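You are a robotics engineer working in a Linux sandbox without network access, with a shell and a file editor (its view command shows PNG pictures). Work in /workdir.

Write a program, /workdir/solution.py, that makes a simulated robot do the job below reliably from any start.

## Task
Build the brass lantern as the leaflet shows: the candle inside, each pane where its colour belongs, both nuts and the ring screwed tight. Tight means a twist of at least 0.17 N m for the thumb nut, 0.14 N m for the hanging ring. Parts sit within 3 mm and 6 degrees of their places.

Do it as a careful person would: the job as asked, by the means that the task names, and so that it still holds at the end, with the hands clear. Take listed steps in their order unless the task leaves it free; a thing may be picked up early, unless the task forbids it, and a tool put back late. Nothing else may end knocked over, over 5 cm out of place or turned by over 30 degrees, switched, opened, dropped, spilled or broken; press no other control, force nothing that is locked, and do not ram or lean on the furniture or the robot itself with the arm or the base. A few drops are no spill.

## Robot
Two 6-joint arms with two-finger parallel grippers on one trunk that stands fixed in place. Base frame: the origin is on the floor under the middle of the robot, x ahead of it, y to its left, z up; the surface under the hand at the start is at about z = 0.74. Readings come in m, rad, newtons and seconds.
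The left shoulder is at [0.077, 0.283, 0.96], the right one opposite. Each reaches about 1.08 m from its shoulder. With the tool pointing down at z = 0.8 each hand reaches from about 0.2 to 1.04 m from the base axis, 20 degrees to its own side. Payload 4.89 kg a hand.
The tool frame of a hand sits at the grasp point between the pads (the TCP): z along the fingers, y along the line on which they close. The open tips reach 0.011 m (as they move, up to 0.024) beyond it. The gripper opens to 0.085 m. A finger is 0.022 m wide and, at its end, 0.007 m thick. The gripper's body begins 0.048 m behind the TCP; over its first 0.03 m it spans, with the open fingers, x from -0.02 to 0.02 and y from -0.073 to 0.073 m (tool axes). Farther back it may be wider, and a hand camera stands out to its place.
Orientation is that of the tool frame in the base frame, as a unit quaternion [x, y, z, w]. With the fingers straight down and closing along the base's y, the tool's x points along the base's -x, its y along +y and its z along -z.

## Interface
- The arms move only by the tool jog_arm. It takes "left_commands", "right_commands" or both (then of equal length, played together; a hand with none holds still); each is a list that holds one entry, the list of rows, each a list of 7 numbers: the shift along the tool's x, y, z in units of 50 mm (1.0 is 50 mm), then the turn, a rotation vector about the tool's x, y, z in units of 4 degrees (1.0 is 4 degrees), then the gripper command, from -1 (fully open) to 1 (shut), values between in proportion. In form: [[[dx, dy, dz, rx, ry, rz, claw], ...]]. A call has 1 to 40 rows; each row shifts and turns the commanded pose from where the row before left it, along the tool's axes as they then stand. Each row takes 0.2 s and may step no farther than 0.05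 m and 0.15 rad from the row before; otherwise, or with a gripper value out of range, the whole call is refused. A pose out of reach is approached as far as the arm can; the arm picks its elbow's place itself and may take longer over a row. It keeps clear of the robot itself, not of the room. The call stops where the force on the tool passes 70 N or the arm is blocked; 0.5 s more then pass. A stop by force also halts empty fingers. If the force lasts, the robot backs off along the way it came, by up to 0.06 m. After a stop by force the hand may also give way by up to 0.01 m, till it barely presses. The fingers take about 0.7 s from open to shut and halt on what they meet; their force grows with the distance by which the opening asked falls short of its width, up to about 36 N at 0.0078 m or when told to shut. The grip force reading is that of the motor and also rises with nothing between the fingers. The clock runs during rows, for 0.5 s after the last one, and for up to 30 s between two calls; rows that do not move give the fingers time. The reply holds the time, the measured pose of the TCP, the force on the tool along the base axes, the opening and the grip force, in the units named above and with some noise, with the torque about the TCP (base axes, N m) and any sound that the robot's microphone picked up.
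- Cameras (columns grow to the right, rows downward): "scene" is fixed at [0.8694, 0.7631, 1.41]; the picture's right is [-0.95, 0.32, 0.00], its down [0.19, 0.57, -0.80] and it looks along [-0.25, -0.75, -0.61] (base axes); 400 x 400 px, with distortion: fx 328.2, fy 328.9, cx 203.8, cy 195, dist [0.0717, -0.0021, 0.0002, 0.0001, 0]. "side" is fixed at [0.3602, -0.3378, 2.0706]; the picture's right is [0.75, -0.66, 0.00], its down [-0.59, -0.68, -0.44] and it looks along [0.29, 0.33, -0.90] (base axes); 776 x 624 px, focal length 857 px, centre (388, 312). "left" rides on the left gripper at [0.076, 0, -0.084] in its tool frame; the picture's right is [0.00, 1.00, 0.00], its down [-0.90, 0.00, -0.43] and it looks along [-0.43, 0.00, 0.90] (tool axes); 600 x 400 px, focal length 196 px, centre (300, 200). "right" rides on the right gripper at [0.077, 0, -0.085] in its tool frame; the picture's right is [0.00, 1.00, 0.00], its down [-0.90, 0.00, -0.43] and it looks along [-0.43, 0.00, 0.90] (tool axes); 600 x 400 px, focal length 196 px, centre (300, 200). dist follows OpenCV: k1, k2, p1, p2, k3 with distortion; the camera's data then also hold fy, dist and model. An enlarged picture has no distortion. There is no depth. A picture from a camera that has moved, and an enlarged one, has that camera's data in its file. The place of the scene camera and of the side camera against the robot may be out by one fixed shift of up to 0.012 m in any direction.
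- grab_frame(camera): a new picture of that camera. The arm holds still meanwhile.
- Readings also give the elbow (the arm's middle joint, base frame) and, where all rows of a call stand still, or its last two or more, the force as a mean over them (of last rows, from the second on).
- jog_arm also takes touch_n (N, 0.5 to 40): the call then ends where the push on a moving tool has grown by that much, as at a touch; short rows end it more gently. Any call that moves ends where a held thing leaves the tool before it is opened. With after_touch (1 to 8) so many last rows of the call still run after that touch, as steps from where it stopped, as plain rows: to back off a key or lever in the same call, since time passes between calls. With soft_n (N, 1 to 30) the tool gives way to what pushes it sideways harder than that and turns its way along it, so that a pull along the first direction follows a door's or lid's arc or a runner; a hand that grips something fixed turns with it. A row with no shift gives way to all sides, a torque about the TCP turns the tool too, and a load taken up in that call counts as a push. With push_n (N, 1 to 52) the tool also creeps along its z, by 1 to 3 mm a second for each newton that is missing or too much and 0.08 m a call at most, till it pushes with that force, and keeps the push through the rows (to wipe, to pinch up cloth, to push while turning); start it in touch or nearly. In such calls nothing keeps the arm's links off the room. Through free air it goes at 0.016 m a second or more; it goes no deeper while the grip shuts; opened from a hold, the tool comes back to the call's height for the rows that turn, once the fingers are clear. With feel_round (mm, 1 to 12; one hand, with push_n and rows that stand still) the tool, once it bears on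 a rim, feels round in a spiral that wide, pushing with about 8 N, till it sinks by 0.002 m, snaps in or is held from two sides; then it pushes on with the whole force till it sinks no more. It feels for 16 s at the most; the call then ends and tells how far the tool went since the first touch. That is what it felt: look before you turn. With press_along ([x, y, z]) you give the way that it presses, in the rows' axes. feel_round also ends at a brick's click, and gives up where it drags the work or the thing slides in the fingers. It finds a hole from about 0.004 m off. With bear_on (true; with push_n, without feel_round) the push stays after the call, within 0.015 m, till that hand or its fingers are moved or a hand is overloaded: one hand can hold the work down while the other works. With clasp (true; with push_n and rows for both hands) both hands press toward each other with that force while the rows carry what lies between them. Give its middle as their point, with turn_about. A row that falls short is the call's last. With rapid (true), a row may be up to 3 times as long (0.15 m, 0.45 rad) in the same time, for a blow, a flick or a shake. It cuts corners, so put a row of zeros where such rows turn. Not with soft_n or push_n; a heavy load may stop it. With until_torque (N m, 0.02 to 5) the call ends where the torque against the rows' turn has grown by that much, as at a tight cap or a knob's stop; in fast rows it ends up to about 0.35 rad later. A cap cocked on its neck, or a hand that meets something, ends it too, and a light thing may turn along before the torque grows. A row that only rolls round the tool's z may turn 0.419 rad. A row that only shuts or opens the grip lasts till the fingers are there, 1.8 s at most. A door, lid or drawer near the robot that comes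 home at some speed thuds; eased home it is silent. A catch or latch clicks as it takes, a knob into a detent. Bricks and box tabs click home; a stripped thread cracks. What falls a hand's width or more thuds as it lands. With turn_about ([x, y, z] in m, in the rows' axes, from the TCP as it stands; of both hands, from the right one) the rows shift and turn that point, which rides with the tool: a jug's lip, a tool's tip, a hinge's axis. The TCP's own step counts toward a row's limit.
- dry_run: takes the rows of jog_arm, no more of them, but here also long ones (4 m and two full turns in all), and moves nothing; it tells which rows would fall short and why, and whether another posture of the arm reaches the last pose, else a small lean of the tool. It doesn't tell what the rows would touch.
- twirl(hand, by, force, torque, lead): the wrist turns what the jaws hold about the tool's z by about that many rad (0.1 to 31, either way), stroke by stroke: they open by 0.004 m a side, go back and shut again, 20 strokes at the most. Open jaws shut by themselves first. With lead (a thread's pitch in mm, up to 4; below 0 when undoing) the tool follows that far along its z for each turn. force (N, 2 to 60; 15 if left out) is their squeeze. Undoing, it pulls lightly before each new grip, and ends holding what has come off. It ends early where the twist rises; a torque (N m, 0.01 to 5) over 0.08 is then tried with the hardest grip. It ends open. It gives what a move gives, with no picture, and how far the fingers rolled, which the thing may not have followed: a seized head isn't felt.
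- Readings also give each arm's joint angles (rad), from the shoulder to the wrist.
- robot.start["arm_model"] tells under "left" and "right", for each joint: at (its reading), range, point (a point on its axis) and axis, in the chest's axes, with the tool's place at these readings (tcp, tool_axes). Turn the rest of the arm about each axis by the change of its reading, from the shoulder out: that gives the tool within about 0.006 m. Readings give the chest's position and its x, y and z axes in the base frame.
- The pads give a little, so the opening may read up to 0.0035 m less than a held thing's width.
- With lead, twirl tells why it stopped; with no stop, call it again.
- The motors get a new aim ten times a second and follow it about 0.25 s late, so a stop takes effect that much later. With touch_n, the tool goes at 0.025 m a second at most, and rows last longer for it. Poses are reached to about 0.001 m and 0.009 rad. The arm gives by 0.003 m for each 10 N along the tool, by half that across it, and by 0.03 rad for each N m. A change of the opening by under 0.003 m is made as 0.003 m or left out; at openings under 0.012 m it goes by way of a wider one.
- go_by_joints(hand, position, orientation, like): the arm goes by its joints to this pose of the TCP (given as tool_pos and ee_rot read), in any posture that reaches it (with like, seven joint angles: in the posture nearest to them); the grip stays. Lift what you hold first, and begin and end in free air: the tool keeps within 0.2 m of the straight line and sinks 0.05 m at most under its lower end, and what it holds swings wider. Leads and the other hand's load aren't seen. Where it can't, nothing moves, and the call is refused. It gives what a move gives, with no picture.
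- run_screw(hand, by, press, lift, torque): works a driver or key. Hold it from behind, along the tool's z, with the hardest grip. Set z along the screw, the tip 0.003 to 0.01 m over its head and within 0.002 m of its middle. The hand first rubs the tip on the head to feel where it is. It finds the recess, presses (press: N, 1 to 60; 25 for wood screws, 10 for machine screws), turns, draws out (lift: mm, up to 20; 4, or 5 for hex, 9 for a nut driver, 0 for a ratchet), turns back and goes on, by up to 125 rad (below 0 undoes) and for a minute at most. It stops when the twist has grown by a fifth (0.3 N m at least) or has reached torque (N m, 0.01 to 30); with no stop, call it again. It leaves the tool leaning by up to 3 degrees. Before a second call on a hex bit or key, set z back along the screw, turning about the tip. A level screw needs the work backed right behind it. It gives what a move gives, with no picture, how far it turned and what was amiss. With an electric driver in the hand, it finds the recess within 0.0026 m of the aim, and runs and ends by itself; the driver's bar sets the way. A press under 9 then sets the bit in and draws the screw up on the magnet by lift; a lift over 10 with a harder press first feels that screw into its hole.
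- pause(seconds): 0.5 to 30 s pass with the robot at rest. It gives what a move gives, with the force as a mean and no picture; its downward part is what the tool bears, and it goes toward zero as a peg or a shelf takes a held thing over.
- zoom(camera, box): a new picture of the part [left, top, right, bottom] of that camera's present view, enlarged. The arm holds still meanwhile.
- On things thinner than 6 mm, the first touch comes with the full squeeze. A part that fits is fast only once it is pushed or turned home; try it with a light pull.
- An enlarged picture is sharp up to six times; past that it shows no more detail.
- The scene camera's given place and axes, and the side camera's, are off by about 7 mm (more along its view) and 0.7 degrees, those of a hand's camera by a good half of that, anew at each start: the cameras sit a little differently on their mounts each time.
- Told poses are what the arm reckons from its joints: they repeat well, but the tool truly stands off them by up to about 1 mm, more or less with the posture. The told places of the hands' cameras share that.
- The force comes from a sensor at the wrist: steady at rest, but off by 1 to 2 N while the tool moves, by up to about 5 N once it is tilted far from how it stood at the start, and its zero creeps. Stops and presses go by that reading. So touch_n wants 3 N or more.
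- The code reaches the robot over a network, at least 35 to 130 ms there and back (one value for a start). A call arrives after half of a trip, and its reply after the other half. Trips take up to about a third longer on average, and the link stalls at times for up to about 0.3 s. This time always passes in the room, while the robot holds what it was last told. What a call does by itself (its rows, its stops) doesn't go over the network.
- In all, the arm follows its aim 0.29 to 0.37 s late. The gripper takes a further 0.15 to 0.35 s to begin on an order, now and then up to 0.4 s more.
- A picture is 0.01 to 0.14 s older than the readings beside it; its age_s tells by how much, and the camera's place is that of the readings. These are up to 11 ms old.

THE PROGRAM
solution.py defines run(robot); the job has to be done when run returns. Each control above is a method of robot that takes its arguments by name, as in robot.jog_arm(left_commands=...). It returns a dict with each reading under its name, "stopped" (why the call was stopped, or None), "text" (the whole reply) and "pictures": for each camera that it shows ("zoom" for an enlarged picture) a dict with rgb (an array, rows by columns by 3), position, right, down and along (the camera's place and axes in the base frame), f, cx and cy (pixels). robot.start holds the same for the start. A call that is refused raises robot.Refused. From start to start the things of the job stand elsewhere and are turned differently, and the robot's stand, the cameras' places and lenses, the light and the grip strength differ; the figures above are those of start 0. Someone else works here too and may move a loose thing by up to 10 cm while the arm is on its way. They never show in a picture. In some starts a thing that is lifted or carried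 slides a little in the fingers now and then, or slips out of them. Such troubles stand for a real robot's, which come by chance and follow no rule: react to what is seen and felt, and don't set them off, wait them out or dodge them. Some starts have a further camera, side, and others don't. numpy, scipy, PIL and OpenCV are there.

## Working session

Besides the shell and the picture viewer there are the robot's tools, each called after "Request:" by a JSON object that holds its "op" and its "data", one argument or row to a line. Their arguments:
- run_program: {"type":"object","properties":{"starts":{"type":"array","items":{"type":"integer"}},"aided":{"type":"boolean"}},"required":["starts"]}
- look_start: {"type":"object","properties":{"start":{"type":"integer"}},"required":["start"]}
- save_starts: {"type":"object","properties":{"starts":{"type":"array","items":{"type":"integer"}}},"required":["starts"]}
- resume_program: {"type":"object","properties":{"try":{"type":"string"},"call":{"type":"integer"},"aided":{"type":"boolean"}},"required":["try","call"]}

Start 0 reads:
time: 0.0
left_tool_pos: [0.6075, 0.3513, 1.0439]
left_ee_rot: [0.0, 1.0, 0.0, 0.0]
left_contact_force: [0.0, 0.0, 0.0]
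left_torque: [0.0, 0.0, 0.0]
left_gripper_width: 0.0853
left_finger_force: 0.0
left_joint angles: [-0.12, 0.129, 0.0, 1.688, 1.817, 1.571, -0.12]
left_elbow: [0.115, 0.4201, 1.3809]
right_tool_pos: [0.5874, -0.2066, 1.0126]
right_ee_rot: [0.0, 1.0, 0.0, 0.0]
right_contact_force: [0.0, 0.0, 0.0]
right_torque: [0.0, 0.0, 0.0]
right_gripper_width: 0.0853
right_finger_force: 0.1
right_joint angles: [0.147, 0.19, 0.0, 1.698, 1.888, 1.571, 0.148]
right_elbow: [0.1391, -0.4011, 1.3769]
chest position: [0.0, 0.0001, 0.9599]
chest axes: [[1.0, -0.0002, 0.0], [0.0002, 1.0, 0.0], [0.0, 0.0, 1.0]]
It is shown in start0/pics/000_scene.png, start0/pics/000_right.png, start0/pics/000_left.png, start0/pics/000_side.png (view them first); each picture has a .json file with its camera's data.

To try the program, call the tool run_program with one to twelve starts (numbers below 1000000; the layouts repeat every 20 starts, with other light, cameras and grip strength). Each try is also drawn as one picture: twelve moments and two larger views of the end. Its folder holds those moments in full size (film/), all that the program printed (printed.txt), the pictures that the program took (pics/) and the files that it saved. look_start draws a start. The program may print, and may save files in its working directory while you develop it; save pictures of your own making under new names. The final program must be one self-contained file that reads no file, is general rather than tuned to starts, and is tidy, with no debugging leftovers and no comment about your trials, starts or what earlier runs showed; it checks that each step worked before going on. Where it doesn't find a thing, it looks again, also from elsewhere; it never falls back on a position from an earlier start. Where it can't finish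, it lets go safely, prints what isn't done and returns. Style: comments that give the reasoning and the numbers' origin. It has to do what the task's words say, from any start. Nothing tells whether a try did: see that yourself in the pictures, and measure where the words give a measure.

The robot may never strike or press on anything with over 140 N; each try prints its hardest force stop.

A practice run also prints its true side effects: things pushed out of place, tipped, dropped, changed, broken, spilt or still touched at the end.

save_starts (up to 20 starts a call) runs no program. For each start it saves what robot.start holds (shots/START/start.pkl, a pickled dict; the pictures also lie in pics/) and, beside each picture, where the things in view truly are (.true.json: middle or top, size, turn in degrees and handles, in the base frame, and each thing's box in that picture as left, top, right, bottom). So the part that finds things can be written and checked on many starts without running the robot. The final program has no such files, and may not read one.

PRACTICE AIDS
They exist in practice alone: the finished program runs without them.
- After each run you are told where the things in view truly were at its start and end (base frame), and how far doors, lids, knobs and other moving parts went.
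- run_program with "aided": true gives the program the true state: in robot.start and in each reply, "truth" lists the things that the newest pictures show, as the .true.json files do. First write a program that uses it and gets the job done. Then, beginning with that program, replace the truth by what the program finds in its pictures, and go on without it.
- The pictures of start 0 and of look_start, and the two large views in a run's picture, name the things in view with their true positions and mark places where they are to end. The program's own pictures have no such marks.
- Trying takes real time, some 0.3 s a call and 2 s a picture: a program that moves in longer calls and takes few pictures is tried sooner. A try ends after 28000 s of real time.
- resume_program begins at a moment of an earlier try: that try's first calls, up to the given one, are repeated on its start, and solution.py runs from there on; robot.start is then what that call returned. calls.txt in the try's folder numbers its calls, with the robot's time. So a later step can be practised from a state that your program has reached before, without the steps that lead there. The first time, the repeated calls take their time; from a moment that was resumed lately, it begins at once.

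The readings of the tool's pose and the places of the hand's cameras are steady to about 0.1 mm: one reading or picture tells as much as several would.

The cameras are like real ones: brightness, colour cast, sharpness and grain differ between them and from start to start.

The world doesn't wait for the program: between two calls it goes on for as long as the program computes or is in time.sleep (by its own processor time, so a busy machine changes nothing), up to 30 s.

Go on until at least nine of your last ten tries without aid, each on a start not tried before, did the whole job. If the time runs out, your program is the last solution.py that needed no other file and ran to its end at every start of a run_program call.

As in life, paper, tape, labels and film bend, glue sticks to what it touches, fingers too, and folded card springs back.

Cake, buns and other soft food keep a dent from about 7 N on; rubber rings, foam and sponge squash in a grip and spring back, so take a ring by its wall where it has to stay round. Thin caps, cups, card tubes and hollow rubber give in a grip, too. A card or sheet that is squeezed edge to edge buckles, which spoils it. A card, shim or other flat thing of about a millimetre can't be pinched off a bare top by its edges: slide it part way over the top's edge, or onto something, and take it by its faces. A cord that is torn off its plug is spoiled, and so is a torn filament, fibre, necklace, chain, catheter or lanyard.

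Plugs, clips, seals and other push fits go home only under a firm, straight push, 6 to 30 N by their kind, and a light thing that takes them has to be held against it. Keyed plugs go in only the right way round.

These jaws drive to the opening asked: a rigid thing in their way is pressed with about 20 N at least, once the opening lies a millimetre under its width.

```bash
cd /workdir; ls -laR . | head -50; cat start0/pics/*.json | head -200; nproc; free -g; python3 -c "import cv2, scipy, numpy; print(cv2.__version__, scipy.__version__, numpy.__version__)"; python3 --version; pip list 2>/dev/null
```

```text
.:
total 16
drwxr-xr-x  4 agent agent 4096 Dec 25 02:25 .
drwxr-xr-x 22 root  root  4096 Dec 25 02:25 ..
drwxr-xr-x  2 agent agent 4096 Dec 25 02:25 pics
drwxr-xr-x  3 agent agent 4096 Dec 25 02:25 start0

./pics:
total 8
drwxr-xr-x 2 agent agent 4096 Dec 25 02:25 .
drwxr-xr-x 4 agent agent 4096 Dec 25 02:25 ..

./start0:
total 12
drwxr-xr-x 3 agent agent 4096 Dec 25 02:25 .
drwxr-xr-x 4 agent agent 4096 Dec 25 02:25 ..
drwxr-xr-x 2 agent agent 4096 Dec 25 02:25 pics

./start0/pics:
total 1716
drwxr-xr-x 2 agent agent   4096 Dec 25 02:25 .
drwxr-xr-x 3 agent agent   4096 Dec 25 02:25 ..
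-rw-r--r-- 1 agent agent    191 Jan  1  1970 000_left.json
-rw-r--r-- 1 agent agent 325169 Jan  1  1970 000_left.png
-rw-r--r-- 1 agent agent    196 Jan  1  1970 000_right.json
-rw-r--r-- 1 agent agent 336135 Jan  1  1970 000_right.png
-rw-r--r-- 1 agent agent    271 Jan  1  1970 000_scene.json
-rw-r--r-- 1 agent agent 309087 Jan  1  1970 000_scene.png
-rw-r--r-- 1 agent agent    198 Jan  1  1970 000_side.json
-rw-r--r-- 1 agent agent 750557 Jan  1  1970 000_side.png
{"position": [0.5306, 0.3512, 1.1285], "right": [-0.0009, 1.0, 0.0014], "down": [0.9028, 0.0003, 0.43], "along": [0.43, 0.0017, -0.9028], "f": 196.0, "cx": 300.0, "cy": 200.0, "age_s": 0.124}{"position": [0.5103, -0.206, 1.0989], "right": [-0.0001, 1.0, 0.0009], "down": [0.9029, -0.0002, 0.4298], "along": [0.4298, 0.0009, -0.9029], "f": 196.0, "cx": 300.0, "cy": 200.0, "age_s": 0.091}{"position": [0.8694, 0.7631, 1.41], "right": [-0.9474, 0.32, 0.0], "down": [0.1938, 0.5736, -0.7959], "along": [-0.2547, -0.754, -0.6055], "f": 328.2, "cx": 203.8, "cy": 195.0, "fy": 328.9, "dist": [0.0717, -0.0021, 0.0002, 0.0001, 0], "model": "radial", "age_s": 0.104}{"position": [0.3602, -0.3378, 2.0706], "right": [0.7536, -0.6573, 0.0], "down": [-0.5899, -0.6764, -0.441], "along": [0.2898, 0.3323, -0.8975], "f": 857.2, "cx": 388.0, "cy": 312.0, "age_s": 0.112}2
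               total        used        free      shared  buff/cache   available
Mem:               3           0           3           0           0           3
Swap:              0           0           0
4.12.0 1.16.1 2.3.5
Python 3.13.15
```

View /workdir/start0/pics/000_scene.png

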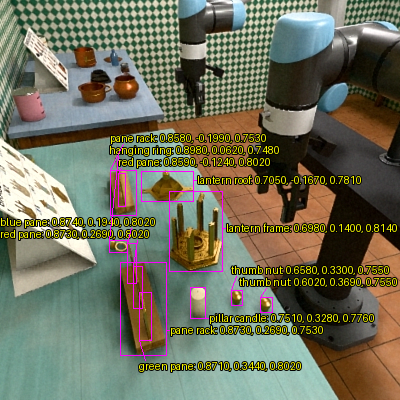

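View /workdir/start0/pics/000_side.png

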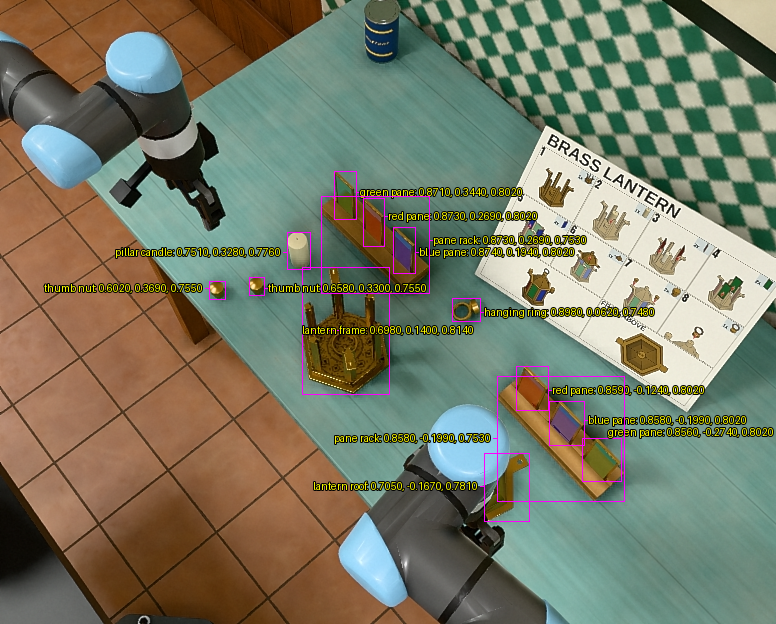

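View /workdir/start0/pics/000_left.png

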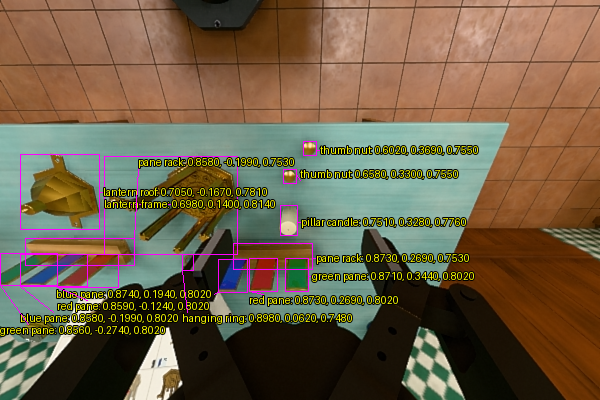

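View /workdir/start0/pics/000_right.png

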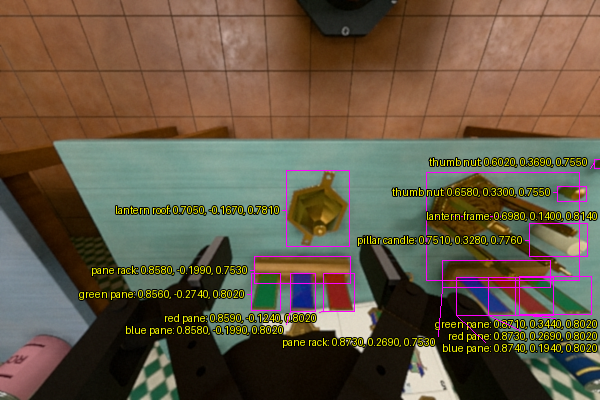

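Request:
{"op": "save_starts", "data": {
  "starts": [0,1,2,3,4,5,6,7,8,9,10,11,12,13,14,15,16,17,18,19]
}}

```text
shots/0: start.pkl, pics/000_scene.true.json, pics/000_right.true.json, pics/000_left.true.json, pics/000_side.true.json
shots/1: start.pkl, pics/000_scene.true.json, pics/000_right.true.json, pics/000_left.true.json, pics/000_side.true.json
shots/2: start.pkl, pics/000_scene.true.json, pics/000_right.true.json, pics/000_left.true.json, pics/000_side.true.json
shots/3: start.pkl, pics/000_scene.true.json, pics/000_right.true.json, pics/000_left.true.json, pics/000_side.true.json
shots/4: start.pkl, pics/000_scene.true.json, pics/000_right.true.json, pics/000_left.true.json, pics/000_side.true.json
shots/5: start.pkl, pics/000_scene.true.json, pics/000_right.true.json, pics/000_left.true.json, pics/000_side.true.json
shots/6: start.pkl, pics/000_scene.true.json, pics/000_right.true.json, pics/000_left.true.json, pics/000_side.true.json
shots/7: start.pkl, pics/000_scene.true.json, pics/000_right.true.json, pics/000_left.true.json, pics/000_side.true.json
shots/8: start.pkl, pics/000_scene.true.json, pics/000_right.true.json, pics/000_left.true.json, pics/000_side.true.json
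shots/9: start.pkl, pics/000_scene.true.json, pics/000_right.true.json, pics/000_left.true.json, pics/000_side.true.json
shots/10: start.pkl, pics/000_scene.true.json, pics/000_right.true.json, pics/000_left.true.json, pics/000_side.true.json
shots/11: start.pkl, pics/000_scene.true.json, pics/000_right.true.json, pics/000_left.true.json, pics/000_side.true.json
shots/12: start.pkl, pics/000_scene.true.json, pics/000_right.true.json, pics/000_left.true.json, pics/000_side.true.json
shots/13: start.pkl, pics/000_scene.true.json, pics/000_right.true.json, pics/000_left.true.json, pics/000_side.true.json
shots/14: start.pkl, pics/000_scene.true.json, pics/000_right.true.json, pics/000_left.true.json, pics/000_side.true.json
shots/15: start.pkl, pics/000_scene.true.json, pics/000_right.true.json, pics/000_left.true.json, pics/000_side.true.json
shots/16: start.pkl, pics/000_scene.true.json, pics/000_right.true.json, pics/000_left.true.json, pics/000_side.true.json
shots/17: start.pkl, pics/000_scene.true.json, pics/000_right.true.json, pics/000_left.true.json, pics/000_side.true.json
shots/18: start.pkl, pics/000_scene.true.json, pics/000_right.true.json, pics/000_left.true.json, pics/000_side.true.json
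shots/19: start.pkl, pics/000_scene.true.json, pics/000_right.true.json, pics/000_left.true.json, pics/000_side.true.json
```

```bash
cd /workdir; ls shots/0 shots/0/pics; cat shots/0/pics/000_side.true.json; echo; python3 -c "
import pickle
d=pickle.load(open('shots/0/start.pkl','rb'))
for k,v in d.items():
    if k=='pictures':
        for c,p in v.items(): print(c,{a:(b if a!='rgb' else b.shape) for a,b in p.items()})
    else: print(k,':',v)
"
```

```text
shots/0:
pics
start.pkl

shots/0/pics:
000_left.json
000_left.png
000_left.true.json
000_right.json
000_right.png
000_right.true.json
000_scene.json
000_scene.png
000_scene.true.json
000_side.json
000_side.png
000_side.true.json
{"time_s": 0.0, "things": [{"name": "lantern frame", "centre": [0.698, 0.14, 0.814], "size": [0.176, 0.135, 0.148], "yaw": 59.0, "tilt": 0, "foot_top_z": [0.74, 0.888], "box": [302, 267, 389, 394]}, {"name": "green pane", "centre": [0.871, 0.344, 0.802], "size": [0.048, 0.004, 0.108], "yaw": -89.0, "tilt": 0, "foot_top_z": [0.748, 0.856], "box": [334, 171, 356, 219]}, {"name": "red pane", "centre": [0.873, 0.269, 0.802], "size": [0.048, 0.004, 0.108], "yaw": -89.0, "tilt": 0, "foot_top_z": [0.748, 0.856], "box": [363, 198, 384, 246]}, {"name": "blue pane", "centre": [0.874, 0.194, 0.802], "size": [0.048, 0.004, 0.108], "yaw": -89.0, "tilt": 0, "foot_top_z": [0.748, 0.856], "box": [393, 227, 415, 273]}, {"name": "red pane", "centre": [0.859, -0.124, 0.802], "size": [0.048, 0.004, 0.108], "yaw": -91.0, "tilt": 0, "foot_top_z": [0.748, 0.856], "box": [516, 366, 548, 410]}, {"name": "blue pane", "centre": [0.858, -0.199, 0.802], "size": [0.048, 0.004, 0.108], "yaw": -91.0, "tilt": 0, "foot_top_z": [0.748, 0.856], "box": [549, 401, 584, 445]}, {"name": "green pane", "centre": [0.856, -0.274, 0.802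], "size": [0.048, 0.004, 0.108], "yaw": -91.0, "tilt": 0, "foot_top_z": [0.748, 0.856], "box": [582, 438, 621, 481]}, {"name": "pillar candle", "centre": [0.751, 0.328, 0.776], "size": [0.034, 0.034, 0.072], "yaw": 124.0, "tilt": 0, "foot_top_z": [0.74, 0.812], "box": [287, 232, 310, 269]}, {"name": "lantern roof", "centre": [0.705, -0.167, 0.781], "size": [0.182, 0.118, 0.082], "yaw": 165.0, "tilt": 0, "foot_top_z": [0.74, 0.822], "handles": [[0.705, -0.167, 0.804]], "box": [484, 453, 529, 521]}, {"name": "thumb nut", "centre": [0.602, 0.369, 0.755], "size": [0.025, 0.025, 0.03], "yaw": -162.0, "tilt": 0, "foot_top_z": [0.74, 0.77], "box": [209, 281, 225, 299]}, {"name": "thumb nut", "centre": [0.658, 0.33, 0.755], "size": [0.025, 0.025, 0.03], "yaw": -31.0, "tilt": 0, "foot_top_z": [0.74, 0.77], "box": [249, 277, 264, 295]}, {"name": "hanging ring", "centre": [0.898, 0.062, 0.748], "size": [0.039, 0.026, 0.048], "yaw": -114.0, "tilt": 106, "foot_top_z": [0.729, 0.767], "box": [452, 298, 480, 321]}, {"name": "pane rack", "centre": [0.858, -0.199, 0.753], "size": [0.22, 0.06, 0.026], "yaw": -91.0, "tilt": 0, "foot_top_z": [0.74, 0.766], "box": [497, 376, 624, 501]}, {"name": "pane rack", "centre": [0.873, 0.269, 0.753], "size": [0.22, 0.06, 0.026], "yaw": -89.0, "tilt": 0, "foot_top_z": [0.74, 0.766], "box": [321, 196, 429, 293]}]}
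stopped : None
text : time: 0.0
left_tool_pos: [0.6075, 0.3513, 1.0439]
left_ee_rot: [0.0, 1.0, 0.0, 0.0]
left_contact_force: [0.0, 0.0, 0.0]
left_torque: [0.0, 0.0, 0.0]
left_gripper_width: 0.0853
left_finger_force: 0.0
left_joint angles: [-0.12, 0.129, 0.0, 1.688, 1.817, 1.571, -0.12]
left_elbow: [0.115, 0.4201, 1.3809]
right_tool_pos: [0.5874, -0.2066, 1.0126]
right_ee_rot: [0.0, 1.0, 0.0, 0.0]
right_contact_force: [0.0, 0.0, 0.0]
right_torque: [0.0, 0.0, 0.0]
right_gripper_width: 0.0853
right_finger_force: 0.1
right_joint angles: [0.147, 0.19, 0.0, 1.698, 1.888, 1.571, 0.148]
right_elbow: [0.1391, -0.4011, 1.3769]
chest position: [0.0, 0.0001, 0.9599]
chest axes: [[1.0, -0.0002, 0.0], [0.0002, 1.0, 0.0], [0.0, 0.0, 1.0]]
time : 0.0
left_tool_pos : [0.6075, 0.3513, 1.0439]
left_ee_rot : [0.0, 1.0, 0.0, 0.0]
left_contact_force : [0.0, 0.0, 0.0]
left_torque : [0.0, 0.0, 0.0]
left_gripper_width : 0.0853
left_finger_force : 0.0
left_joint angles : [-0.12, 0.129, 0.0, 1.688, 1.817, 1.571, -0.12]
left_elbow : [0.115, 0.4201, 1.3809]
right_tool_pos : [0.5874, -0.2066, 1.0126]
right_ee_rot : [0.0, 1.0, 0.0, 0.0]
right_contact_force : [0.0, 0.0, 0.0]
right_torque : [0.0, 0.0, 0.0]
right_gripper_width : 0.0853
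right_finger_force : 0.1
right_joint angles : [0.147, 0.19, 0.0, 1.698, 1.888, 1.571, 0.148]
right_elbow : [0.1391, -0.4011, 1.3769]
chest position : [0.0, 0.0001, 0.9599]
chest axes : [[1.0, -0.0002, 0.0], [0.0002, 1.0, 0.0], [0.0, 0.0, 1.0]]
scene {'position': array([0.8694, 0.7631, 1.41  ]), 'right': array([-0.9474,  0.32  ,  0.    ]), 'down': array([ 0.1938,  0.5736, -0.7959]), 'along': array([-0.2547, -0.754 , -0.6055]), 'f': 328.2, 'cx': 203.8, 'cy': 195.0, 'fy': 328.9, 'dist': array([ 0.0717, -0.0021,  0.0002,  0.0001,  0.    ]), 'model': 'radial', 'age_s': 0.104, 'rgb': (400, 400, 3)}
right {'position': array([ 0.5103, -0.206 ,  1.0989]), 'right': array([-1.e-04,  1.e+00,  9.e-04]), 'down': array([ 9.029e-01, -2.000e-04,  4.298e-01]), 'along': array([ 4.298e-01,  9.000e-04, -9.029e-01]), 'f': 196.0, 'cx': 300.0, 'cy': 200.0, 'age_s': 0.091, 'rgb': (400, 600, 3)}
left {'position': array([0.5306, 0.3512, 1.1285]), 'right': array([-9.0e-04,  1.0e+00,  1.4e-03]), 'down': array([9.028e-01, 3.000e-04, 4.300e-01]), 'along': array([ 0.43  ,  0.0017, -0.9028]), 'f': 196.0, 'cx': 300.0, 'cy': 200.0, 'age_s': 0.124, 'rgb': (400, 600, 3)}
side {'position': array([ 0.3602, -0.3378,  2.0706]), 'right': array([ 0.7536, -0.6573,  0.    ]), 'down': array([-0.5899, -0.6764, -0.441 ]), 'along': array([ 0.2898,  0.3323, -0.8975]), 'f': 857.2, 'cx': 388.0, 'cy': 312.0, 'age_s': 0.112, 'rgb': (624, 776, 3)}
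arm_model : {'left': {'at': [-0.12078, 0.12968, 0.0, 1.68686, 1.81619, 1.57062, -0.1206], 'range': [[-2.96706, 2.96706], [-1.65806, 1.95477], [0.0, 0.0], [0.03491, 2.86234], [-1.15192, 4.76475], [-2.96706, 2.96706], [-3.05433, 3.05433]], 'point': [[0.06, 0.42, 0.0], [0.0766, 0.283, 0.0], [0.0766, 0.283, 0.0], [0.1154, 0.4197, 0.4214], [0.4929, 0.4655, 0.326], [0.5082, 0.3394, 0.326], [0.6074, 0.3514, 0.226]], 'axis': [[0.0, 0.0, -1.0], [-0.1205, 0.9927, 0.0], [0.0, 0.0, 0.0], [-0.1205, 0.9927, 0.0], [0.1205, -0.9927, 0.0], [0.9927, 0.1205, -0.0004], [0.0004, 0.0003, 1.0]], 'slides': [False, False, False, False, False, False, False], 'tcp': [0.6073, 0.3514, 0.084], 'tool_axes': [[-1.0, -0.0003, 0.0004], [-0.0003, 1.0, -0.0003], [-0.0004, -0.0003, -1.0]]}, 'right': {'at': [0.14696, 0.19094, 0.0, 1.69751, 1.88775, 1.57132, 0.14765], 'range': [[-2.96706, 2.96706], [-1.65806, 1.95477], [0.0, 0.0], [0.03491, 2.86234], [-1.15192, 4.76475], [-2.96706, 2.96706], [-3.05433, 3.05433]], 'point': [[0.06, -0.42, 0.0], [0.0398, -0.2835, 0.0], [0.0398, -0.2835, 0.0], [0.1388, -0.4013, 0.4173], [0.5072, -0.3467, 0.2948], [0.4886, -0.2211, 0.2948], [0.5874, -0.2065, 0.1948]], 'axis': [[0.0, 0.0, 1.0], [-0.1465, 0.9892, 0.0], [0.0, 0.0, 0.0], [-0.1465, 0.9892, 0.0], [0.1465, -0.9892, 0.0], [-0.9892, -0.1465, 0.0007], [-0.0007, -0.0006, -1.0]], 'slides': [False, False, False, False, False, False, False], 'tcp': [0.5873, -0.2066, 0.0527], 'tool_axes': [[-1.0, 0.0007, 0.0007], [0.0007, 1.0, -0.0006], [-0.0007, -0.0006, -1.0]]}}
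```

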